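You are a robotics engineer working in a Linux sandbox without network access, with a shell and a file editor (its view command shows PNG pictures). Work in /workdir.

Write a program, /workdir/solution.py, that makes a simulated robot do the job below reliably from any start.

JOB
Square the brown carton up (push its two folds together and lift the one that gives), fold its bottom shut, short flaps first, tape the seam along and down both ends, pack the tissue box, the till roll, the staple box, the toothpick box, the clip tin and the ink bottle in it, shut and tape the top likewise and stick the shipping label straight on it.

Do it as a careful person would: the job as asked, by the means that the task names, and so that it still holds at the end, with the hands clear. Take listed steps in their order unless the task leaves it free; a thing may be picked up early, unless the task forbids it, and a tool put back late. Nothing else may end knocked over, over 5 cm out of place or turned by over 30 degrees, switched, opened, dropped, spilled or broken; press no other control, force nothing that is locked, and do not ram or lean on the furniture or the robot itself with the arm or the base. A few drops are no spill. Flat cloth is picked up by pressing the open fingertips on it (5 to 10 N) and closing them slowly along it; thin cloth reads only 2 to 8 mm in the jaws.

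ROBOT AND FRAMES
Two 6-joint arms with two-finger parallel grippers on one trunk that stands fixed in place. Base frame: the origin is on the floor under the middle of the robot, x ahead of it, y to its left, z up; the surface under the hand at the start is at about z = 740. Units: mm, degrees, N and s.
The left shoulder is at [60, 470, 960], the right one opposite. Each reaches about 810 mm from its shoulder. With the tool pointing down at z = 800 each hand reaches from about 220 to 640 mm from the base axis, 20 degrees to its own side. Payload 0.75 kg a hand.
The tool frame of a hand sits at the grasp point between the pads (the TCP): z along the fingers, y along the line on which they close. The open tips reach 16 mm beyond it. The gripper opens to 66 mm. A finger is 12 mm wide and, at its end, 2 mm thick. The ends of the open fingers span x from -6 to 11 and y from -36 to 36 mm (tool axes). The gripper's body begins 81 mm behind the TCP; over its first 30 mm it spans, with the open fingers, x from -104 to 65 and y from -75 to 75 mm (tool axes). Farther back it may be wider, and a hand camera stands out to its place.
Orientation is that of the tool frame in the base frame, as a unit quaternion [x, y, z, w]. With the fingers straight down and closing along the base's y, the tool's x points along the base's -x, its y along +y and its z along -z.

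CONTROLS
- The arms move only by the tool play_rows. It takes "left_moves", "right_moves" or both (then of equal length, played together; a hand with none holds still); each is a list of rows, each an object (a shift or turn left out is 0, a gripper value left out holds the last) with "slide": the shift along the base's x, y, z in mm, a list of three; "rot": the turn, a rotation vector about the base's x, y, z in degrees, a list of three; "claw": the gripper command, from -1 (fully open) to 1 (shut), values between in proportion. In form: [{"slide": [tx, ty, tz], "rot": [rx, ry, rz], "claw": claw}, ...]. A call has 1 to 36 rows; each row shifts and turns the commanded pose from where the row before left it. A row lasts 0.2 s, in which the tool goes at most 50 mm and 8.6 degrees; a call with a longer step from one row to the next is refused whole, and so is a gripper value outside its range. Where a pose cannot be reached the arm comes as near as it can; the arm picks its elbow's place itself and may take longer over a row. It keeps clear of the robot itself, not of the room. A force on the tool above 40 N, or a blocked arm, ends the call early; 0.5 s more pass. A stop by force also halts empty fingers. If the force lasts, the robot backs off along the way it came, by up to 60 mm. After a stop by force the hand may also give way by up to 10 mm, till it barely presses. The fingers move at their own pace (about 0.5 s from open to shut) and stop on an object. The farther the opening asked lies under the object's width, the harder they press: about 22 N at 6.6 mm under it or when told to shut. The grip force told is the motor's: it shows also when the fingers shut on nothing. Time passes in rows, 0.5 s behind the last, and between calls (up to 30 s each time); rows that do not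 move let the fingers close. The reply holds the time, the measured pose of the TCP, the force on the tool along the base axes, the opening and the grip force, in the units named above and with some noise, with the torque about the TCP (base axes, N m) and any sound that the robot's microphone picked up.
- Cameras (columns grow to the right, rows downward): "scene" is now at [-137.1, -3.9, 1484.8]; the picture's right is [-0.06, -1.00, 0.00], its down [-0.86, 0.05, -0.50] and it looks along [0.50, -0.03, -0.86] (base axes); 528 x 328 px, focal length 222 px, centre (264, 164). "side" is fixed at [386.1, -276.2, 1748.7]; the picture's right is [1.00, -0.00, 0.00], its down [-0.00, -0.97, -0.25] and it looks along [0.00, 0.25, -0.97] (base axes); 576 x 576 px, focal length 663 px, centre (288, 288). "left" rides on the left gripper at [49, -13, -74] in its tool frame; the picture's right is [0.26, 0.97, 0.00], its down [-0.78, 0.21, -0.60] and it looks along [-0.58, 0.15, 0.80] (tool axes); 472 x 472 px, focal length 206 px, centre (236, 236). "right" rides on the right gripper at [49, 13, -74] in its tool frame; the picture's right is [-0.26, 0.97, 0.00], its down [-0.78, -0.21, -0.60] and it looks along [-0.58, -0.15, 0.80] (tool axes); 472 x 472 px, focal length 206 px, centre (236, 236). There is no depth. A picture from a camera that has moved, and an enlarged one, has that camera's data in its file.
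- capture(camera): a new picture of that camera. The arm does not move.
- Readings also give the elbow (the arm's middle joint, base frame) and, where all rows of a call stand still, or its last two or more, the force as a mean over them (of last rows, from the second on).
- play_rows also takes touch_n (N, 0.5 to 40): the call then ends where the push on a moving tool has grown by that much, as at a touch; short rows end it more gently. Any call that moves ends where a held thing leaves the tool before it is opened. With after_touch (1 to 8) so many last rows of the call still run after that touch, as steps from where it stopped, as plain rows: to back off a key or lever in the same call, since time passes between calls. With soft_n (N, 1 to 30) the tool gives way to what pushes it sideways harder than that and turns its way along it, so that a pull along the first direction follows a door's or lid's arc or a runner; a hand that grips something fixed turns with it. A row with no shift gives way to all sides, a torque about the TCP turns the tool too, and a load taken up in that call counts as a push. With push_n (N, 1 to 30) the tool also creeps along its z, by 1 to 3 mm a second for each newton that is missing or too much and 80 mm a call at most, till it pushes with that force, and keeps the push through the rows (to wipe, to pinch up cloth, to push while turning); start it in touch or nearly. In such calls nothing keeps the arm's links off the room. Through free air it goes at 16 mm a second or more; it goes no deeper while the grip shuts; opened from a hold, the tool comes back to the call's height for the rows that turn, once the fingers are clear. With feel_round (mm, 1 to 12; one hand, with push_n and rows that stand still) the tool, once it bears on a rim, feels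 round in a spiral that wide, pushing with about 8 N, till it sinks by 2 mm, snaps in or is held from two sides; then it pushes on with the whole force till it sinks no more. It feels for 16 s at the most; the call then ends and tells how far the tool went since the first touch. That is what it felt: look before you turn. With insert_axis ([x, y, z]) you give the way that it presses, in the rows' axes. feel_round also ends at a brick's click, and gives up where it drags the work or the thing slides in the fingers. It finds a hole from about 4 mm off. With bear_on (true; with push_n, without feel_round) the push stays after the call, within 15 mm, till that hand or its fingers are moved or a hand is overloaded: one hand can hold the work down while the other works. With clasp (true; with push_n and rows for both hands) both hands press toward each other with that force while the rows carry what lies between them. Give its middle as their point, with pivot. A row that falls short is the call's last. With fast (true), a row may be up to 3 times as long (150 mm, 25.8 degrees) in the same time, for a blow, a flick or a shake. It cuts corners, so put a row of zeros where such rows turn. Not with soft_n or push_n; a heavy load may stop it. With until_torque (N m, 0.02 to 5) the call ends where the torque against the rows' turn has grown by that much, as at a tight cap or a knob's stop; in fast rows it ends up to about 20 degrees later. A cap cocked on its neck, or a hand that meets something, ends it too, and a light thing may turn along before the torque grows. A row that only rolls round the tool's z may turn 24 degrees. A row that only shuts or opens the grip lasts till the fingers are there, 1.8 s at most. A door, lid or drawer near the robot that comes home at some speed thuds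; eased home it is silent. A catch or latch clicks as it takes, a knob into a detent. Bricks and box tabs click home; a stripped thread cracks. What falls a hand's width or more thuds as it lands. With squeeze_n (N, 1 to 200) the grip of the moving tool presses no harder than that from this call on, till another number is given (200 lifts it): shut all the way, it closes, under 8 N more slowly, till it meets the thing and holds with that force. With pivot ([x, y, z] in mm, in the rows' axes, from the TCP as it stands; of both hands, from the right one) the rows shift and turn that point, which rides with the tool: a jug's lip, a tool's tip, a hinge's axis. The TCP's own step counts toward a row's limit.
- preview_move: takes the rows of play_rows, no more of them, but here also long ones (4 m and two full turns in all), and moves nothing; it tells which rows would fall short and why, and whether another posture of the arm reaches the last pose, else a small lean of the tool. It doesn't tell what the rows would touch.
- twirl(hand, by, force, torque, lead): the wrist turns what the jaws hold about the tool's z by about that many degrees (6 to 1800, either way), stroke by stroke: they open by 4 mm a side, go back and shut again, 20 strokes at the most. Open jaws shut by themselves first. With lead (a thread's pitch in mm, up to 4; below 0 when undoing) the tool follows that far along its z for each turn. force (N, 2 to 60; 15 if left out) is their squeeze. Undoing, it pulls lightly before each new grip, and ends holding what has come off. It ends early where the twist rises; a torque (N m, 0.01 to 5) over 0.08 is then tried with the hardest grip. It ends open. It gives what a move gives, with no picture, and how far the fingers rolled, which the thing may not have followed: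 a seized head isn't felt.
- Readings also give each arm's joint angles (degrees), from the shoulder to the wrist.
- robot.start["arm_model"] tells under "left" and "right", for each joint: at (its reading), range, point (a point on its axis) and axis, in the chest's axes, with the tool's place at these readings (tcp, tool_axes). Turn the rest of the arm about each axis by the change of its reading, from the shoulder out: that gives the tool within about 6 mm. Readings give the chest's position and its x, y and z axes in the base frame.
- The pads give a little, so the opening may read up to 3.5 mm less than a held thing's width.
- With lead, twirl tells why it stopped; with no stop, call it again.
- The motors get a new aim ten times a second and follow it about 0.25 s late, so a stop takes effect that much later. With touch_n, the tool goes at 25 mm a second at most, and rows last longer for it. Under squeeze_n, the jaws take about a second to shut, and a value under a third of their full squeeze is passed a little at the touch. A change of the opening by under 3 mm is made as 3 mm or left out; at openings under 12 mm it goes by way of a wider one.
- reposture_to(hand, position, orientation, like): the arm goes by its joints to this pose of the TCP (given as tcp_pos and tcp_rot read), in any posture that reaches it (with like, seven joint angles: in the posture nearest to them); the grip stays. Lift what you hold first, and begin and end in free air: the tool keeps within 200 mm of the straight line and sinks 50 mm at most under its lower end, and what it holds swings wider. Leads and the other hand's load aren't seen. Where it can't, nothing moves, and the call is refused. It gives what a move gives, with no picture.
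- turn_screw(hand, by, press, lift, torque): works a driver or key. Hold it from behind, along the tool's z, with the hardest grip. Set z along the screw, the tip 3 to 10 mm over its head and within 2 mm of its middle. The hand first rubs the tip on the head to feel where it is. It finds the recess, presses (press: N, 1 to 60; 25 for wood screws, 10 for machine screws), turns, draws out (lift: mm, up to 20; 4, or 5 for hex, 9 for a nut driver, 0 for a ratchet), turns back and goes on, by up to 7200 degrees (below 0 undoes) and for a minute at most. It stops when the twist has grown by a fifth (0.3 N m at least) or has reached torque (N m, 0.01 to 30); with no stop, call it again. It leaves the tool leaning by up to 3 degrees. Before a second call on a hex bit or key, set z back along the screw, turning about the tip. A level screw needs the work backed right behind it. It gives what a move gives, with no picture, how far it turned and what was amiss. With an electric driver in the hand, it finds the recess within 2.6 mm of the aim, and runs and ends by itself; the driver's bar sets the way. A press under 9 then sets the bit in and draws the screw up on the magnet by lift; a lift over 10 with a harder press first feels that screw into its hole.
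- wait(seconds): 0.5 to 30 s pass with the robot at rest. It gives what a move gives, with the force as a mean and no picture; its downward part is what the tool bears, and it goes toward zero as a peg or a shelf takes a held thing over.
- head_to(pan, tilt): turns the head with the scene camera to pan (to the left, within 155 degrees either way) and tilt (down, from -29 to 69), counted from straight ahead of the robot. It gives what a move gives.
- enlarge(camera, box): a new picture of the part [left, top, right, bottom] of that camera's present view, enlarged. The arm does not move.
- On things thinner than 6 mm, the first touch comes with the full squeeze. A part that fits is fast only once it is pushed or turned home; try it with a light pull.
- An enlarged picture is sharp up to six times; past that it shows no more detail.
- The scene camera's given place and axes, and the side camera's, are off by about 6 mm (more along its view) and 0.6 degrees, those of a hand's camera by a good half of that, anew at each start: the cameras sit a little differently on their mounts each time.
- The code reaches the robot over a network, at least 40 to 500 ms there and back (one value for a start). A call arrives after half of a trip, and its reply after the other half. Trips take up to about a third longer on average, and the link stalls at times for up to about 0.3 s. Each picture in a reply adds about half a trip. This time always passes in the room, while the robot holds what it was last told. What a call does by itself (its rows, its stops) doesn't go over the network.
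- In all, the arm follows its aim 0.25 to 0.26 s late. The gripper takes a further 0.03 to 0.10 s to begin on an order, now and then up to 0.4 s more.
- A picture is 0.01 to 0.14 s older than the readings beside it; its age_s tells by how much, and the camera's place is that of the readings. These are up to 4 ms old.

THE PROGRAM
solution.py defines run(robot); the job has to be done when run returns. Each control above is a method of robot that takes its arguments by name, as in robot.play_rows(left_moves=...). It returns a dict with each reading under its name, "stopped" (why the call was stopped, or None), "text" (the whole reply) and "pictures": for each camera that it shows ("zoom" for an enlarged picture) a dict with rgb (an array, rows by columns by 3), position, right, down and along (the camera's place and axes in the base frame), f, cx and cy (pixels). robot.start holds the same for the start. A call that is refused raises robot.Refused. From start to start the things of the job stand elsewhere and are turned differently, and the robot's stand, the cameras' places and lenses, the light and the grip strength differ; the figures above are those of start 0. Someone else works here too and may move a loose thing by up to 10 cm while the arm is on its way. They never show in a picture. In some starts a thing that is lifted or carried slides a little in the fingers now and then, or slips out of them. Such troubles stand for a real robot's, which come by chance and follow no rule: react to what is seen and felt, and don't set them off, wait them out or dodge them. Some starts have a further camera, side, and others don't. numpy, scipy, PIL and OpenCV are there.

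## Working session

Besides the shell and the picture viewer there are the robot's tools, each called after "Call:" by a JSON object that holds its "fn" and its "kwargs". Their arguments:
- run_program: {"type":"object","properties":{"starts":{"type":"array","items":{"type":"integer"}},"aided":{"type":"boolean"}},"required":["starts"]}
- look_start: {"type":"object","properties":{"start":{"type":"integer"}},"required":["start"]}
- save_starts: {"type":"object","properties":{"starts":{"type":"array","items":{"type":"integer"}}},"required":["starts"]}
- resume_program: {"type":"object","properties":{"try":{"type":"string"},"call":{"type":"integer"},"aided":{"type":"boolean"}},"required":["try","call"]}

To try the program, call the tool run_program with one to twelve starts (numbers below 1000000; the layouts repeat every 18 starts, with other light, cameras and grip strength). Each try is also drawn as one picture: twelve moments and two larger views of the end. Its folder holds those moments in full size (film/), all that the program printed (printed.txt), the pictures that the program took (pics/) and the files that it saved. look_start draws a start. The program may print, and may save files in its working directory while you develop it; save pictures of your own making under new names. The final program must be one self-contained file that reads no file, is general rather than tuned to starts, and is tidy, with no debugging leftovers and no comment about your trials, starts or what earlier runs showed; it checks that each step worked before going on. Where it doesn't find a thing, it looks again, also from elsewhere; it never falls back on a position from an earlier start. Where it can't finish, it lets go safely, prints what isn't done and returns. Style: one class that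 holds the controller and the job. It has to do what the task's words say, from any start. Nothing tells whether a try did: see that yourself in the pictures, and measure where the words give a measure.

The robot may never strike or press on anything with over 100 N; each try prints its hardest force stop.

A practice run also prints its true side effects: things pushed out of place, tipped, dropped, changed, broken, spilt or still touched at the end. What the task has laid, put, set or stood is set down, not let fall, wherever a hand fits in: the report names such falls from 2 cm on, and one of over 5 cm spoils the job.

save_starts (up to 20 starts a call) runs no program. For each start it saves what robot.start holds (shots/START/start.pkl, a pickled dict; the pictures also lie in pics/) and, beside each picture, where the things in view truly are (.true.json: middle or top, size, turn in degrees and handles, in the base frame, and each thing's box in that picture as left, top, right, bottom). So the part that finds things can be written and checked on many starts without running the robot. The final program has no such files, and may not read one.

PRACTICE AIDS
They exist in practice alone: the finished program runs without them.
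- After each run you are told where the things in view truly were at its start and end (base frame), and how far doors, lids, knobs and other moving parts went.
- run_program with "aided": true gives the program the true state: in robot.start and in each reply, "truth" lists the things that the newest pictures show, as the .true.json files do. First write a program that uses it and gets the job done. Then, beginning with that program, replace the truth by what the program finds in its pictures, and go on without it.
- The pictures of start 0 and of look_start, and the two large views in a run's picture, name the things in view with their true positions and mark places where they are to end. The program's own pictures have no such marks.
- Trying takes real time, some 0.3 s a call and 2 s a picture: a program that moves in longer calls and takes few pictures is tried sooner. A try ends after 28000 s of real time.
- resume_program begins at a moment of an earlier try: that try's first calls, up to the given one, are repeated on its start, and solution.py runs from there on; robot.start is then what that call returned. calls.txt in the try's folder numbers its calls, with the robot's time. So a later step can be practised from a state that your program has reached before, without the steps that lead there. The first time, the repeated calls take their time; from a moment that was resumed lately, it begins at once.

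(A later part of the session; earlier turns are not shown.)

```bash
cd /workdir && cat src/1_math.py src/3_motion.py
```

```text
import math
from collections import namedtuple
from contextlib import suppress
from itertools import cycle, product

import cv2
import numpy as np
from scipy.ndimage import gaussian_filter1d, grey_dilation, maximum_filter1d
from scipy.optimize import least_squares
from scipy.spatial.distance import cdist
from scipy.spatial.transform import Rotation

HANDS = ("left", "right")
TABLE, MAT, FEED = 740.0, 748.0, 823.0
TIP = 16.0


def vec(*v):
    return np.array(v, float)


X, Y, Z = np.eye(3)
TOE, HEEL = vec(-6, 0, TIP), vec(6, 0, TIP)


def first(pair):
    return pair[0]


def norm(v):
    return float(np.linalg.norm(v))


def unit(v):
    return np.asarray(v, float) / np.linalg.norm(v)


def cos(a):
    return math.cos(math.radians(a))


def sin(a):
    return math.sin(math.radians(a))


def heading(v):
    return math.degrees(math.atan2(v[1], v[0]))


def wrap(a, period=360.0):
    return (a + period / 2) % period - period / 2


def turn(v):
    """Rotation matrix of a rotation vector in degrees."""
    return cv2.Rodrigues(np.radians(np.asarray(v, float)))[0]


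def turn_of(R):
    return np.degrees(Rotation.from_matrix(R).as_rotvec())


def Rx(a):
    c, s = cos(a), sin(a)
    return np.array([[1, 0, 0], [0, c, -s], [0, s, c]])


def Ry(a):
    c, s = cos(a), sin(a)
    return np.array([[c, 0, s], [0, 1, 0], [-s, 0, c]])


def Rz(a):
    c, s = cos(a), sin(a)
    return np.array([[c, -s, 0], [s, c, 0], [0, 0, 1]])


def axes(z, y):
    """The frame with this z axis whose y axis is nearest to y."""
    z = unit(z)
    y = unit(y - z * (y @ z))
    return np.column_stack([np.cross(y, z), y, z])


def leaning(toward, tilt, y):
    """Tool axes that point down and, by the tilt, along a level direction."""
    return axes(toward * sin(tilt) - Z * cos(tilt), y)


def tip_at(p, R, point=(0, 0, TIP)):
    """The tool pose that has a point of the tool at p."""
    return p - R @ point, R


def moved(pose, by):
    return pose[0] + by, pose[1]


def backed(pose, by):
    return moved(pose, -by * pose[1][:, 2])


# Arm kinematics. A posture is the six moving joints in degrees.

UPPER = math.hypot(60, 300)
UPPER_BEND = math.degrees(math.atan2(60, 300))
FORE = 300.0
PALM = 199.7
JOINT_RANGE = np.array([[-175, 175], [-104, 70], [2, 178], [-175, 175], [-105, 126], [-175, 175]], float)
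PARK = vec(-15, -17, 108, 0, 89, 0)
JOINT_FRICTION = vec(0.22, 0.55, 0.42, 0.3, 0.14, 0.28)
JOINT_STIFFNESS = vec(70, 215, 190, 25, 70, 10) * 1000 * math.pi / 180


def side(hand):
    return 1 if hand == "right" else -1


def shoulder(hand):
    return vec(60, -470 * side(hand), 960)


def chain(hand, q, foot=np.eye(3)):
    """Elbow, wrist, TCP and tool axes of a posture; foot is the tilt of the arm's mount."""
    g = side(hand)
    waist = foot @ Rz(g * q[0])
    elbow = shoulder(hand) + waist @ Ry(q[1]) @ vec(60, 0, 300)
    fore = waist @ Ry(q[1] + q[2] - 90)
    wrist = elbow + fore[:, 0] * FORE
    R = fore @ Rx(g * q[3]) @ Ry(q[4]) @ Rx(g * q[5]) @ Ry(90)
    return elbow, wrist, wrist + R[:, 2] * PALM, R


def inverse(hand, p, R, near=None, foot=np.eye(3)):
    """The posture for a tool pose (the one nearest to near), or None out of reach."""
    g = side(hand)
    d, R = (p - R[:, 2] * PALM - shoulder(hand)) @ foot, foot.T @ R
    span = norm(d)
    if not 20 < span < UPPER + FORE - 0.5:
        return None
    lift = math.degrees(math.acos((UPPER ** 2 + span ** 2 - FORE ** 2) / (2 * UPPER * span)))
    bend = 180 - math.degrees(math.acos((UPPER ** 2 + FORE ** 2 - span ** 2) / (2 * UPPER * FORE)))
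    q1 = math.degrees(math.atan2(math.hypot(d[0], d[1]), d[2])) - lift - UPPER_BEND
    q2 = bend + UPPER_BEND
    M = (Rz(heading(d)) @ Ry(q1 + q2 - 90)).T @ R @ Ry(-90)
    q = vec(g * heading(d), q1, q2, g * heading((-M[2, 0], M[1, 0])),
            math.degrees(math.acos(max(-1, min(1, M[0, 0])))), g * heading((M[0, 2], M[0, 1])))
    if near is None:
        return q
    both = [q, q * (1, 1, 1, 1, -1, 1) + (0, 0, 0, 180, 0, 180)]
    return min((near + wrap(c - near) for c in both), key=lambda c: np.abs(c - near).sum())


def margin(q):
    """Degrees that are left to the nearest joint limit."""
    return -99.0 if q is None else float(min((q - JOINT_RANGE[:, 0]).min(), (JOINT_RANGE[:, 1] - q).min()))


def sag(hand, q):
    """How far the soft joints give under the arm's own weight."""
    elbow, wrist, tcp, _ = chain(hand, q)
    out = Rz(side(hand) * q[0])[:, 0]
    e, w, t = ((p - shoulder(hand)) @ out for p in (elbow, wrist, tcp))
    return vec(0, (e + 1.2 * w + 0.8 * t) * 0.95e-3, (1.2 * (w - e) + 0.8 * (t - e)) * 0.92e-3, 0, 0, 0)


def wind_up(hand, q, force, point):
    """How far the joints' commands must lead for a point of the tool to exert a force."""
    g = side(hand)
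    elbow, wrist, tcp, R = chain(hand, q)
    across = Rz(g * q[0])[:, 1]
    fore = unit(wrist - elbow)
    pivots = np.array([shoulder(hand), shoulder(hand), elbow, wrist, wrist, wrist])
    spins = np.array([g * Z, across, across, g * fore, turn(g * q[3] * fore) @ across, g * R[:, 2]])
    return np.cross(spins, tcp + R @ point - pivots) @ force / JOINT_STIFFNESS


def slack(q):
    """Degrees that are left to a joint limit, a stretched or folded elbow or a straight wrist."""
    return -99.0 if q is None else min(margin(q), q[2] - 24, 168 - q[2], q[4] - 8)


def hand_balls(hand, opening):
    """Balls that fill the gripper, in the tool's axes; the first FINGER_BALLS fill the fingers' ends."""
    finger = ((3.5, 2, 12, 3), (6.5, 5, 0, 4.5), (9.5, 9, -14, 6.5), (12.5, 13.5, -30, 9), (16, 18, -50, 12),
              (14, 18, -68, 12))
    return np.array([(i * x, j * (opening / 2 + y), z, r) for x, y, z, r in finger for i in (-1, 1) for j in (-1, 1)]
                    + [(x, y, -87, 13) for x in (-7, 7) for y in range(-63, 64, 21)]
                    + [(-12, 0, -116, 24), (-52, 0, -116, 18), (-90, 0, -120, 29), (50, 13 * side(hand), -80, 14),
                       (35, 13 * side(hand), -95, 10), (0, 0, -150, 31), (0, 0, -180, 33), (0, 0, -205, 33)])


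FINGER_BALLS = 16


def arm_balls(hand, q, foot, tool):
    """The balls of a tool, and of the arm that holds it, in the base frame."""
    elbow, wrist, tcp, R = chain(hand, q, foot)
    part = np.linspace(0.15, 1, 7)[:, None]
    middles = np.vstack([tcp + tool[:, :3] @ R.T, wrist + (elbow - wrist) * part,
                         shoulder(hand) + (elbow - shoulder(hand)) * part[1::2]])
    return np.column_stack([middles, np.r_[tool[:, 3], [34] * 7, [45] * 3]])


Trouble, NoWay, Moved = RuntimeError, NotImplementedError, InterruptedError


class Packer:
    """The controller and the job."""

    def __init__(self, robot):
        self.robot = robot
        self.last = robot.start
        self.zero = {h: np.zeros(6) for h in HANDS}
        self.foot = {h: np.eye(3) for h in HANDS}
        self.things = {"table": [standing(700, 0, 0, (1100, 3000, 100), TABLE - 100)],
                       "trunk": [standing(-110, 0, 0, (600, 1240, 93)), standing(-150, 0, 0, (160, 200, 900))]}
        self.held, self.load, self.point = {}, {}, {}
        self.aim, self.goal, self.posture, self.lag, self.trim, self.push = {}, {}, {}, {}, {}, {}
        self.goods, self.forms, self.doubt, self.packed = {}, dict(GOODS), dict.fromkeys(GOODS, 0), []
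        self.mount = {"scene": np.zeros(6)}
        self.gains = {}
        for h in HANDS:
            self.unload(h)
            self.resync(h)
            (p, R), camera = self.pose(h), view_of(robot.start["pictures"][h])
            self.mount[h] = np.r_[(camera.p - p) @ R, turn_of(R.T @ camera.R)]

    # ---- motion ----

    def call(self, name, **args):
        reply = getattr(self.robot, name)(**args)
        if "left_tcp_pos" in reply:
            self.last = reply
        return reply

    def forward(self, h, q):
        return chain(h, q, self.foot[h])[2:]

    def inverse(self, h, p, R, near=None):
        return inverse(h, p, R, near, self.foot[h])

    def joints(self, h):
        """The true posture: the readings put right by the calibration."""
        coarse = np.delete(vec(*self.last[h + "_joint angles"]), 2)
        R = Rotation.from_quat(self.last[h + "_tcp_rot"]).as_matrix()
        fine = inverse(h, vec(*self.last[h + "_tcp_pos"]), R, coarse)
        return (coarse if fine is None or np.abs(fine - coarse).max() > 2 else fine) + self.zero[h]

    def pose(self, h):
        return self.forward(h, self.joints(h))

    def tip(self, h):
        p, R = self.pose(h)
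        return p + R @ self.point[h]

    def opening(self, h):
        return float(self.last[h + "_opening"])

    def unload(self, h):
        """Takes the hand to be empty."""
        self.held[h], self.load[h], self.point[h] = np.zeros((0, 4)), np.zeros((2, 3)), vec(0, 0, TIP)

    def resync(self, h):
        """Take the arm's command to be where it stands."""
        q = self.joints(h)
        self.posture[h], self.goal[h] = q, self.forward(h, q)
        self.lag[h], self.trim[h], self.push[h] = np.zeros(6), np.zeros(6), np.zeros(3)
        self.aim[h] = chain(h, q - self.zero[h] - sag(h, q))[2:]

    def row_to(self, h, q):
        """The step of the command that brings the arm to a true posture."""
        self.lag[h] = np.clip(self.lag[h] + 1.5 * (q - self.posture[h]), -JOINT_FRICTION, JOINT_FRICTION)
        self.posture[h] = q
        lead = self.lag[h] + self.trim[h] + wind_up(h, q, self.push[h], self.point[h]) + wind_up(h, q, *self.load[h])
        p, R = chain(h, q - self.zero[h] - sag(h, q) + lead)[2:]
        slide, rot = p - self.aim[h][0], turn_of(R @ self.aim[h][1].T)
        k = min(1.0, 49.5 / max(norm(slide), 1e-9), 8.5 / max(norm(rot), 1e-9))
        self.aim[h] = (self.aim[h][0] + k * slide, turn(k * rot) @ self.aim[h][1])
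        return {"slide": (k * slide).tolist(), "rot": (k * rot).tolist()}

    def play(self, postures, jaws=None, hold=0, **options):
        """Runs through lists of postures, one a row; tells why it was stopped, if it was."""
        count = len(next(iter(postures.values())))
        postures = {h: list(qs) + [qs[-1]] * hold for h, qs in postures.items()}
        for first in range(0, count + hold, 36):
            rows = {h: [self.row_to(h, q) for q in qs[first:first + 36]] for h, qs in postures.items()}
            for h, opening in (jaws or {}).items():
                rows[h][0]["claw"] = 1 - 2 * min(opening, 66) / 66
            reply = self.call("play_rows", **{h + "_moves": r for h, r in rows.items()}, **options)
            if reply["stopped"]:
                for h in postures:
                    self.resync(h)
                    if len(self.held[h]) and "left the tool" in reply["stopped"]:
                        self.unload(h)
                        raise Moved(f"a thing has slipped out of the {h} hand")
                return reply["stopped"]
        for h in postures:
            self.goal[h] = self.forward(h, self.posture[h])
        return None

    def trace(self, paths, step=25.0, swing=6.0):
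        """Postures along straight lines through lists of tool poses."""
        at = {h: self.goal[h] for h in paths}
        out = {h: [self.posture[h]] for h in paths}
        for poses in zip(*paths.values()):
            legs = {h: (p - at[h][0], turn_of(R @ at[h][1].T)) for h, (p, R) in zip(paths, poses)}
            n = math.ceil(max(1e-3, *(max(norm(d) / step, norm(r) / swing) for d, r in legs.values())))
            for h, (d, r) in legs.items():
                for k in range(1, n + 1):
                    q = self.inverse(h, at[h][0] + d * k / n, turn(r * k / n) @ at[h][1], out[h][-1])
                    if margin(q) < -1:
                        raise Trouble(f"the {h} arm does not reach {np.round(at[h][0] + d * k / n)}")
                    out[h].append(q)
            at = dict(zip(paths, poses))
        return {h: qs[1:] for h, qs in out.items()}

    def follow(self, paths, step=25.0, swing=6.0, **options):
        return self.play(self.trace(paths, step, swing), **options)

    def move(self, h, p=None, R=None, opening=None, **options):
        pose = (self.goal[h][0] if p is None else p, self.goal[h][1] if R is None else R)
        return self.follow({h: [pose]}, jaws=None if opening is None else {h: opening}, **options)

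    def shift(self, h, d, **options):
        return self.move(h, self.goal[h][0] + d, **options)

    def stay(self, *hands, hold=1):
        return self.play({h: [self.posture[h]] for h in hands}, hold=hold)

    def ease(self, *hands):
        """From their next move on, these hands (or both) push no more."""
        for h in hands or HANDS:
            self.push[h] = np.zeros(3)

    def grip(self, h, opening, squeeze=None):
        """Sets the jaws to an opening in mm, or shuts them with a squeeze in N."""
        self.play({h: [self.posture[h]]}, jaws={h: opening}, hold=2, **({"squeeze_n": squeeze} if squeeze else {}))
        return self.opening(h)

    def pinch_flap(self, h):
        """Lets a flap come into line with the pads before they press on it; tells whether they hold it."""
        self.grip(h, 4)
        return self.grip(h, 0, 14) > 0.8

    def release_flap(self, h, opening):
        """A fingertip's edge may have dug into the card; a light pinch of the relaxed flap frees it."""
        self.grip(h, 12)
        self.grip(h, 2)
        self.grip(h, opening)

    def settle(self, *hands, within=1.5, tries=3):
        """In free air, corrects the command till the tool stands at its goal."""
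        for _ in range(tries):
            off = [h for h in hands if norm(self.pose(h)[0] - self.goal[h][0]) > within]
            if not off:
                break
            for h in off:
                miss = self.posture[h] - self.joints(h)
                lag = np.where(np.abs(miss) > 0.12, 0.8 * np.sign(miss) * JOINT_FRICTION, self.lag[h])
                self.trim[h] = np.clip(self.trim[h] + 0.8 * miss, -6, 6)
                self.lag[h] = lag
            self.play({h: [self.posture[h]] for h in off})

    def touch_down(self, *hands, most=16):
        """Lowers hands in small steps till they bear on something."""
        for _ in range(most // 2):
            was = {h: self.tip(h)[2] for h in hands}
            self.follow({h: [moved(self.goal[h], -2 * Z)] for h in hands})
            for h in was:
                if was[h] - self.tip(h)[2] < 0.5 and self.pose(h)[0][2] - self.goal[h][0][2] > 2:
                    self.goal[h] = moved(self.goal[h], Z * (self.pose(h)[0] - self.goal[h][0]))
                    self.posture[h] = self.inverse(h, *self.goal[h], self.posture[h])
                    hands = [other for other in hands if other != h]
            if not hands:
                return True
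        return False

    def swing_to(self, targets, **options):
        """Takes arms through free air to postures, by their joints."""
        n = 1
        for h, q in targets.items():
            way = [self.forward(h, self.posture[h] + (q - self.posture[h]) * k / 8) for k in range(9)]
            for (p0, R0), (p1, R1) in zip(way, way[1:]):
                n = max(n, math.ceil(8 * max(norm(p1 - p0) / 40, norm(turn_of(R1 @ R0.T)) / 7.5)))
        return self.play({h: [self.posture[h] + (q - self.posture[h]) * k / n for k in range(1, n + 1)]
                          for h, q in targets.items()}, **options)

    # ---- planning ----

    def balls(self, h, q=None, opening=None):
        tool = np.vstack([hand_balls(h, self.opening(h) if opening is None else opening), self.held[h]])
        return arm_balls(h, self.posture[h] if q is None else q, self.foot[h], tool)

    def room(self, h, postures, opening=None, touching=(), others=None):
        """The least clearance of an arm in each posture. Fingers and what they hold may be touching some things."""
        tool = np.vstack([hand_balls(h, self.opening(h) if opening is None else opening), self.held[h]])
        balls = np.array([arm_balls(h, q, self.foot[h], tool) for q in postures])
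        flat = balls.reshape(-1, 4)
        gap = gaps(flat, [b for name, bs in self.things.items() if name not in touching for b in bs])
        arms = [self.balls(HANDS[h == "left"], q) for q in others or [None]]
        gap = np.minimum(gap.reshape(len(postures), -1).min(1), [apart(a, b) - 12 for a, b in zip(balls, cycle(arms))])
        touched = [b for name in touching for b in self.things.get(name, [])]
        if touched:
            body = np.delete(balls, np.r_[:FINGER_BALLS, len(tool) - len(self.held[h]):len(tool)], 1)
            gap = np.minimum(gap, gaps(body.reshape(-1, 4), touched).reshape(len(postures), -1).min(1))
        return gap

    def rate(self, h, ways, want=20.0, least=0.0, **where):
        """Of ways, each (cost, poses, key), the whole cost and the key of the cheapest that is in reach and clear."""
        rated = []
        for cost, poses, key in ways:
            qs = [None]
            for pose in poses:
                qs.append(self.inverse(h, *pose, qs[-1]))
                if slack(qs[-1]) < 2:
                    break
            else:
                tight = max(0, 20 - min(map(slack, qs[1:])))
                rated.append((cost + tight ** 2 / 12 + np.abs(qs[1] - self.posture[h]).max() / 60, qs[1:], key))
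        best = (np.inf, None)
        for cost, qs, key in sorted(rated, key=first):
            if cost > best[0]:
                break
            room = self.room(h, qs, **where).min()
            cost += 60 * (max(0, want - room) / (want - least)) ** 2
            if room > least and cost < best[0]:
                best = (cost, key)
        return best

    def choose(self, h, what, ways, **how):
        cost, key = self.rate(h, ways, **how)
        if cost == np.inf:
            raise NoWay(f"the {h} hand finds no way to {what}")
        return key

    def route(self, h, q):
        """Postures by which an arm gets to q clear of everything."""
        def lifted(q):
            p, R = self.forward(h, q)
            home = unit((shoulder(h) - p) * (1, 1, 0))
            shifts = [-R[:, 2] * 60] + [Z * a + home * b for a, b in ((60, 20), (130, -10), (130, 60), (70, 130), (220, 140))]
            return [[]] + [[c] for c in (self.inverse(h, p + d, R, q) for d in shifts) if slack(c) > 0]

        start = self.posture[h]
        ends = self.room(h, [start, q])
        routes = [[start] + a + via + b + [q] for via in ([], [PARK]) for a in lifted(start) for b in lifted(q)]
        best = (np.inf, None)
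        for way in sorted(routes, key=lambda w: sum(norm((a - b)[:5] * (3, 3, 2, 1, 1)) for a, b in zip(w, w[1:]))):
            qs = np.vstack([np.linspace(a, b, 2 + int(np.abs((a - b) * (9, 9, 8, 3, 3, 2)).max() / 20))
                            for a, b in zip(way, way[1:])])
            gone = np.r_[0, np.cumsum(np.linalg.norm(np.diff([self.forward(h, c)[0] for c in qs], axis=0), axis=1))]
            need = np.minimum(25, np.minimum(ends[0] + gone / 6, ends[1] + (gone[-1] - gone) / 6) - 3)
            lack = (need - self.room(h, qs)).max()
            if lack <= 0:
                return way[1:]
            best = min(best, (lack, way), key=first)
        if best[0] > 15:
            raise NoWay(f"the {h} arm finds no clear way")
        return best[1][1:]

    def go(self, h, pose, opening=None):
        """Takes an arm through free air to a tool pose or a posture."""
        q = self.inverse(h, *pose) if len(pose) == 2 else pose
        if margin(q) < 0:
            raise Trouble(f"the {h} arm does not reach {np.round(pose[0])}")
        for via in self.route(h, q):
            if self.swing_to({h: via}, jaws=None if opening is None or via is not q else {h: opening}):
                raise Trouble(f"the {h} arm was stopped on its way")
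        if np.abs(self.trim[h] + q - self.joints(h)).max() > 2:
            self.resync(h)
            self.swing_to({h: q})

    def park(self, *hands):
        for h in hands:
            if np.abs(self.posture[h] - PARK).max() > 1:
                self.go(h, PARK)
```

```bash
cd /workdir && cat src/9_label.py src/dev.py
```

```text
    # ---- the label ----

    def plan_label(self):
        """The left hand's poses for peeling and for laying the label, and the label's place on a long flap."""
        start, ways = vec(*self.label[:2], FEED) + Rz(self.label[2]) @ (0, PINCH - 57, 0), []
        for skew, flip in product(range(-70, 71, 5), (1, -1)):
            peels, lays = [], []
            for dip in (15, 20, 25):
                pose = tip_at(start, leaning(Rz(self.label[2] + skew) @ Y, 90 - dip, flip * Z))
                poses = [backed(pose, 35), pose] + [moved(pose, Rz(self.label[2]) @ by) for by in PEELING]
                peels.append((abs(dip - 15), poses, poses))
            for spin, along, across in product((-90, 90), (0, -12, -24, -36), (-40, 40)):
                p, R = self.on_top(along, across), self.box.R @ Rz(spin)
                poses = [tip_at(p + R @ (0, *at), R @ Rx(-20) @ axes(Rz(skew) @ Y, flip * Z)) for at in LAYING]
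                lays.append((across / 20 - along / 6, poses + [backed(poses[-1], 45)], (poses, p, R)))
            a, peel = self.rate("left", peels, want=14, least=2, opening=20, touching=("label",))
            b, lay = self.rate("left", lays, want=14, least=2, opening=12, touching=("carton",))
            ways.append((a + b + (skew / 12) ** 2, peel, lay))
        cost, peel, lay = min(ways, key=first)
        if cost == np.inf:
            raise NoWay("the left hand finds no way to bring the label to the carton")
        return peel, *lay

    def find_held_label(self, p, R):
        """How far the label in the left hand is beside its place on the carton and turned from it, as the right hand sees it."""
        view, tip = self.see("right"), self.tip("left")
        quality, x, _ = self.locate("carton", view, lambda x: drooping(tip, R, *x), [(0, 0, yaw, 30, 34, 38) for yaw in range(-24, 25, 8)],
                                 (4, 4, 4, 5, 6, 8), likeness(view, "white", "card"))
        if quality < 0.4:
            raise Moved("the label is not in the hand")
        box = self.fit_box(view, self.box, spread=(4, 4, 0.01, 0.01, 0.01))[1]
        print('held label', round(quality, 2), x, box.middle - self.box.middle); self.dump('label', view=view, tip=tip, R=R, x=x, box=tuple(box))
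        return (tip - p + self.box.middle - box.middle) @ R[:, 0] + x[0], x[2]

    def dab(self, pose):
        self.move("right", *moved(pose, 14 * Z), step=15)
        self.move("right", *pose, step=5)
        self.push["right"] = -8 * Z
        self.stay("right", hold=2)

    def stick_label(self):
        self.find_label()
        self.find_box()
        peel, lay, p, R = self.plan_label()
        self.go("left", peel[0], 20)
        self.settle("left")
        self.make_sure("label", self.find_label)
        self.move("left", *peel[1], step=8)
        self.settle("left")
        self.grip("left", 0, 200)
        self.follow({"left": peel[2:]}, step=10)
        self.held["left"] = carried(np.array([(x, y, -0.7 * y, 16) for x in (-25, 25) for y in (25, 50, 75)]),
                                    vec(0, 0, TIP), lay[0][1].T @ R)
        self.go("left", lay[0])
        self.settle("left")
        self.held["left"], ways = np.zeros((0, 4)), []
        for tilt, flip in product(range(-40, 41, 8), (1, -1)):
            S = leaning(-R[:, 1], tilt, -flip * R[:, 0])
            poses = [tip_at(p + R @ at, S) for at in ((0, 58, 110), (0, 38, 0))]
            ways.append((abs(tilt - 20) / 4 - 10 * flip, poses, poses))
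        over, press = self.choose("right", "the label", ways, opening=40, touching=("carton",))
        self.go("right", over, 40)
        aside, yaw = self.find_held_label(p, R)
        lay = [tip_at(tcp + S[:, 2] * TIP - aside * R[:, 0], Rz(-yaw) @ S) for tcp, S in lay]
        self.move("left", *lay[0])
        self.settle("left", within=1)
        self.follow({"left": lay[1:]}, step=5)
        self.dab(press)
        self.grip("left", 12)
        self.follow({"left": [backed(lay[-1], 45), moved(backed(lay[-1], 70), 60 * Z)]}, step=8)
        for back in (38, 76):
            self.ease()
            self.shift("right", 14 * Z)
            self.dab(moved(press, -back * R[:, 1]))
        self.leave_seam("right")
        self.park(*HANDS)

    # ---- the job ----

    def attempt(self, step, *args):
        """Takes a step; and again if the thing that it is about has moved."""
        for _ in range(3):
            with suppress(Moved):
                return step(*args)
        return step(*args)

    def get_bearings(self):
        self.swing_to({h: PARK for h in HANDS})
        self.calibrate()
        self.survey()

    def label_box(self):
        self.attempt(self.stick_label)


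import builtins, pickle, base64, json, traceback, zlib
np.set_printoptions(precision=1,suppress=True,linewidth=200)
_log=open('log.txt','w')
def print(*a,**k): builtins.print(*a,file=_log,flush=True,**k)
A=vec
I=lambda v:np.round(v).astype(int)
def pack_view(v): return (np.clip(v.rgb+.5,0,255).astype(np.uint8),)+tuple(v[1:])
EDGE=[230,260,230,245,320,240,255,290,260,245,240,270,280,260,235,245,300,240]
LAY=[(420,-77),(485,-79),(441,-155),(462,-31),(518,-66),(490,-182),(452,-121),(503,-135),(492,-126),(449,-75),(480,-128),(516,-139),(506,-128),(510,-205),(451,-81),(455,-93),(538,-184),(493,-114)]
SIDES=('front','right','back','left')
def true_box(truth,near):
    T={t['name'][13:]:t for t in truth if t['name'].startswith('brown carton')}
    now=lambda n,d=0:T.get(n,{}).get('now',d)
    cs=[now(n,None) for n in('left wall','right wall')]+[180-now('back wall') if 'back wall' in T else None]; cs=[c for c in cs if c is not None]
    corner=np.mean(cs) if cs else 90.
    fl=min(near.lower)>80; up,lo=(tuple(now(f'{k} {e} flap',d) for k in SIDES) for e,d in(('bottom',90*(fl or min(near.upper)>80)),('top',90*(fl and min(near.upper)>80))))
    names=[n for k in SIDES for n in((k+' wall' if k!='front' else ''),k+' bottom flap',k+' top flap')]
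    def res(x,R0):
        R=turn(x[3:6])@R0; P=panels(Box(x[:3],R,x[6],up,lo)); o=[[(x[6]-corner)*(3 if cs else .01)]]
        for i,n in enumerate(names):
            if n in T:
                o.append(P[i][1]-T[n]['centre'])
                if 'axis' in T[n]: o.append(60*np.cross(P[i][0][:,0 if i%3 else 2],T[n]['axis']))
        return np.concatenate(o)
    f,R0=min(((least_squares(res,np.r_[near.middle,0,0,0,corner],args=(near.R@M,)),near.R@M) for M in(np.eye(3),Rx(180),Ry(180),Rz(180))),key=lambda c:c[0].cost)
    x=f.x; R=turn(x[3:6])@R0; c=x[6]; sw=lambda a,o:tuple(a[i] for i in o)
    bs=[Box(x[:3],R,c,up,lo),Box(x[:3],R@Rz(180),c,sw(up,(2,3,0,1)),sw(lo,(2,3,0,1))),Box(x[:3],R@Rx(180),180-c,sw(lo,(2,1,0,3)),sw(up,(2,1,0,3))),Box(x[:3],R@Ry(180),180-c,sw(lo,(0,3,2,1)),sw(up,(0,3,2,1)))]
    return min(bs,key=lambda b:norm(turn_of(b.R@near.R.T)))
class Dev(Packer):
    n=0
    def __init__(s,robot,state=None):
        s.reply=robot.start; s.known={}
        if state:
            s.robot=robot; s.__dict__.update(pickle.loads(zlib.decompress(base64.b64decode(state))))
            s.things.pop('red tape gun',0); s.__dict__.setdefault('gun_home',s.gun); s.__dict__.setdefault('goods',{}); s.__dict__.setdefault('packed',[]); s.__dict__.setdefault('doubt',dict.fromkeys(GOODS,0)); s.forms={k:Good(*v) for k,v in s.__dict__.get('forms',GOODS).items()}
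            s.__dict__.setdefault('gains',{'scene':A(1.04,.96,1),'left':A(.99,.97,1.04),'right':A(1,.96,1.05)})
            for a,b in(('gun','tape gun'),('tape gun board','gun board'),('label feeder','label')):
                if a in s.things: s.things[b]=s.things.pop(a)
            s.things.pop('shipping label',0); s.__dict__.setdefault('label',A(577,174,0))
            if len(s.__dict__.get('grasp',''))==3: s.grasp=holding_gun(np.zeros(3),np.eye(3),*s.grasp)
            if 'box' in s.__dict__: s.box=Box(*s.box)
            if 'wide' in s.__dict__: s.wide=View(*s.wide)
            if 'left_tcp_pos' in robot.start: s.last=robot.start
        else: super().__init__(robot)
        for t in robot.start.get('truth',[]): s.known[t['name']]=t
    def call(s,name,**k):
        r=super().call(name,**k); s.n+=1; s.reply=r
        if r.get('stopped'): print(f'   [{s.n}] STOP',r['stopped'][:110])
        if r.get('heard') and not s.rolling: print(f'   [{s.n}] HEARD',r['heard'])
        for l in r.get('text','').split('\n'):
            if name=='play_rows' and not l.startswith(('clock','left_','right_','chest','head','left joints','right joints','stopped','heard','truth','stops so far')) and l: print(f'   [{s.n}] TEXT',l[:170])
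        for t in r.get('truth',[]): s.known[t['name']]=t
        return r
    def save(s,tag=''):
        open(f'ck_{s.n}.pkl','wb').write(s.state()); print('CHECKPOINT',s.n,tag,'t=%.0f'%s.last['clock'])
    def dump(s,tag,**d):
        d={k:pack_view(v) if isinstance(v,View) else v for k,v in d.items()}
        pickle.dump(d|{'truth':s.reply.get('truth'),'known':s.known,'q':{h:s.joints(h) for h in HANDS},'open':{h:s.opening(h) for h in HANDS}},open(f'd_{s.n:04d}_{tag}.pkl','wb'))
    def need(s,name):
        for c in('scene','left','right','side'):
            if any(t['name']==name for t in s.reply.get('truth',[])): return True
            try: s.call('capture',camera=c)
            except Exception: pass
    def resync(s,h):
        if s.n>60: print(f'[{s.n}] RESYNC',h,s.trim[h]+s.posture[h]-s.joints(h))
        super().resync(h)
    def thing(s,name): return s.known.get(name)
    def cs(s):
        T={t['name']:t for t in s.reply.get('truth',[])}; o=''
        for n in('brown carton','brown carton inside'):
            if n in T: t=T[n]; o+=f"{n[13:15]}{I(t.get('centre',t.get('top')))} yaw={t['yaw']:.0f} tilt={t.get('tilt')} "; break
        for n,t in sorted(T.items()):
            if 'now' in t and abs(t['now']-90)>2.5 and abs(t['now'])>2.5: o+=''.join(w[0].upper() if i==0 else w[0] for i,w in enumerate(n.split()[2:4]))+f"={t['now']:.0f} "
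        print('      ',o)
    def ts(s,name):
        t=[t for t in s.reply.get('truth',[]) if t['name']==name]; print('      ',t and {k:v for k,v in t[0].items() if k not in('box','size')})
    def true_grip(s):
        t=[t for t in s.reply.get('truth',[]) if t['name']=='red tape gun']
        if not t: return None
        p,R=s.pose('right'); c,h=(A(*t[0]['centre'])-p)@R,(A(*t[0]['handles'][0])-p)@R; d=c-h
        a=np.degrees(np.arctan2(-d[0],d[2])); w=np.degrees(np.arcsin(d[1]/norm(d)))-10
        return a,w,h+3.6*unit(d*(1,0,1)),t[0]
    def fresh(s,name): return next((t for t in s.reply.get('truth',[]) if t['name']==name),None)
    def locate(s,name,view,*a,**k):
        r=super().locate(name,view,*a,**k); s.q=s.qq=max(r[0],s.q if s.tries else 0); s.tries+=1; Dev.view=view; return r
    tries=0; q=0; frame=None
    def qs(s): o=f'q={s.q:.2f}'+(f'x{s.tries}' if s.tries>1 else ''); s.tries=0; return o
    def state(s):
        d={k:v for k,v in s.__dict__.items() if k not in('robot','reply')}|{'last':{k:v for k,v in s.last.items() if k not in('pictures','truth','text')}}
        if 'box' in d: d['box']=tuple(s.box)
        d['forms']={k:tuple(v) for k,v in s.forms.items()}
        if 'wide' in d: d['wide']=(None,)+tuple(s.wide[1:])
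        return zlib.compress(pickle.dumps(d))
    def keep(s,tag,st,*a): pickle.dump({'view':pack_view(Dev.view),'state':st,'args':a,'truth':s.reply.get('truth')},open(f'v_{s.n:04d}_{tag}.pkl','wb'))
    def seek(s,name,near,*a):
        st=s.state()
        try: p=super().seek(name,near,*a)
        finally: s.keep('seek',st,name)
        t=s.fresh({'label':'shipping label','tape gun':'red tape gun'}.get(name,name)); d=norm(p[:2]-near[:2]); q=s.qs()
        if (d>7 and s.n>70) or p[3] or s.q<.37: print(f'[{s.n}]',name,I(p),q,'moved %.0f'%d,t and f"err {I(wrap(p[:3]-A(*t['centre'][:2],t['yaw']),180))} z {t['foot_top_z'][0]:.0f} tilt {t['tilt']}" or '')
        return p
    def find_box(s,*a,**k):
        st,was=s.state(),s.box
        try: super().find_box(*a,**k)
        finally: s.keep('box',st,*map(tuple,a))
        b=s.box; e=''
        if s.fresh('brown carton') or s.fresh('brown carton back wall'):
            t=true_box(s.reply['truth'],b); s.frame=(t.middle,t.R); e=f'err {I(measures(b)-measures(t))} dz {b.middle[2]-t.middle[2]:.0f}'
        d=I(measures(b)-measures(was))[:4]; q=s.qs()
        if abs(d).max()>3 or s.qq<.5 or k: print(f'[{s.n}] box','L' if lies(b) else 'U',I(measures(b)),q,'off',d,e)
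    def look_closer(s,h,name,p):
        st=s.state()
        try: d=super().look_closer(h,name,p); q=s.qs(); (norm(d)>7 or s.qq<.4 or len(s.held[h])) and print(f'[{s.n}]','held' if len(s.held[h]) else 'closer',h[0],name[:4],I(d),q); return d
        except Moved: print(f'[{s.n}] closer',h,name,'MOVED',s.qs()); raise
        finally: s.keep('closer',st,h,name,p)
    def tape_seam(s):
        try: super().tape_seam()
        except Exception as e: print(f'[{s.n}] ABORT',repr(e)); raise
    def make_sure(s,name,f):
        try: super().make_sure(name,f)
        except Moved: print(f'[{s.n}] MOVED',name); raise
    def rel(s):
        G=s.pose('right')[1]@s.grasp[1].T; pin=s.grasp[0]+3*s.grasp[1][:,2]-GRIP; a=-heading(s.grasp[1][::2,2]); o=f"at {I((s.tip('right')-s.on_top(0,0))@s.box.R)} lean {np.degrees(np.arcsin(G[2,1])):.0f} a={a:.0f} pin {I(pin)} wag {I(turn_of(s.grasp[1]@holding_gun(0*Z,np.eye(3),a)[1].T)[::2])} {s.qs()}"
        t=s.fresh('red tape gun')
        if t and s.frame: o+=f" TRUE {I((A(*t['centre'])+G@ROLLER-s.frame[0])@s.frame[1]-54*Z)}"
        return o
    rolling=False
    def find_grasp(s):
        st=s.state()
        try: super().find_grasp()
        finally: s.keep('held',st)
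        if not s.rolling: print(f'[{s.n}] grasp',s.rel())
    def roll(s,*a):
        s.rolling=True; o=super().roll(*a); s.rolling=False; print(f'[{s.n}]',*(f'{x:g}' for x in (*a,0,0)[:6]),s.rel(),'st',I(s.steer),o if o!='None' else ''); return o
    def peek(s,c,P,mm):
        if c=='scene': return s.zoom(A(*P),mm)
        cam=s.mounted(c,View(None,0,0,205.5,A(235.5,235.5))) if c in HANDS else view_of(s.call('capture',camera=c)['pictures'][c])
        size=2*cam.centre+1; half=size*min(.5,cam.f*mm/max(1,(P-cam.p)@cam.R[:,2])/size[1]); at=np.clip(project(cam,A(*P)),half,size-half)
        s.call('enlarge',camera=c,box=[int(b) for b in(*(at-half),*(at+half))])
    def feltf(s,h):
        q=s.joints(h); cmd=inverse(h,*s.aim[h],q-s.zero[h])
        d=cmd+s.zero[h]+sag(h,q)-q-wind_up(h,q,*s.load[h])
        J=np.column_stack([wind_up(h,q,e,s.point[h]) for e in np.eye(3)])
        return np.linalg.lstsq(J/JOINT_FRICTION[:,None],d/JOINT_FRICTION,rcond=None)[0]
    def show(s,tag='',hs=HANDS,C=np.eye(3)):
        o=f'[{s.n}] {tag}'
        for h in hs:
            p,R=s.pose(h); gp,gR=s.goal[h]
            try: f=I(s.feltf(h)@C)
            except Exception: f=None
            o+=f' | {h[0]} e={I((p+R@s.point[h]-gp-gR@s.point[h])@C)} r={norm(turn_of(R@gR.T)):.0f} f={f} op={s.opening(h):.0f}'
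        print(o)
    def adjust(s,place,sightings):
        0 and s.dump('cal',place=place,mount=dict(s.mount),sightings=[(c,q,pack_view(v),(r[0][1:],r[1])) for c,q,v,r in sightings])
        super().adjust(place,sightings); print('views',len(sightings),'flat',s.flat)
    def squeeze(s,place,*a):
        super().squeeze(place,*a)
        if a[0] in(135,): s.show(f'th={a[0]} span={s.span():.0f}',C=Rz(place[2]))
    def prise_open(s,k):
        r=super().prise_open(k); print('prise',k,r,'ground %.1f dent %.0f'%(s.ground,s.__dict__.get('dent',99))); return r
    verbose=False
    def grip(s,h,o,*k):
        if o==12 and s.opening(h)>1: s.show('release',[h])
        r=super().grip(h,o,*k)
        if k==(200,): print(f'[{s.n}] grip',h,r,s.last[h+'_gripper_force'])
        return r
    def follow(s,paths,*a,**k):
        r=super().follow(paths,*a,**k)
        if s.verbose: s.show(hs=list(paths),C=s.box.R); s.cs()
        return r
def checkpointed(*names):
    for nm in names:
        def f(s,*a,_f=getattr(Dev,nm),_n=nm,**k): s.save(_n); return _f(s,*a,**k)
        setattr(Dev,nm,f)
def verbose(*names):
    for nm in names:
        def f(s,*a,_f=getattr(Dev,nm),**k):
            Dev.verbose=True
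            try: return _f(s,*a,**k)
            finally: Dev.verbose=False
        setattr(Dev,nm,f)
def after(name,f):
    g=getattr(Dev,name)
    def w(s,*a,**k): r=g(s,*a,**k); f(s); return r
    setattr(Dev,name,w)
def stepwise(look=None):
    f=Dev.follow
    def g(s,paths,*a,**k):
        for i in range(len(next(iter(paths.values())))):
            r=f(s,{h:p[i:i+1] for h,p in paths.items()},*a,**k)
            if look: look(s)
            if r: return r
    Dev.follow=g

def note_tape(s,out,contrast,view,across):
    s.digits=(s.digits if out else 'tape')+' '+''.join(str(min(9,int(20*c))) for c in contrast[::2 if out else 5]); s.dump('tape',view=view,marks=across)
    if out==1: print(f'[{s.n}]',s.digits)
Dev.note_tape=note_tape
```

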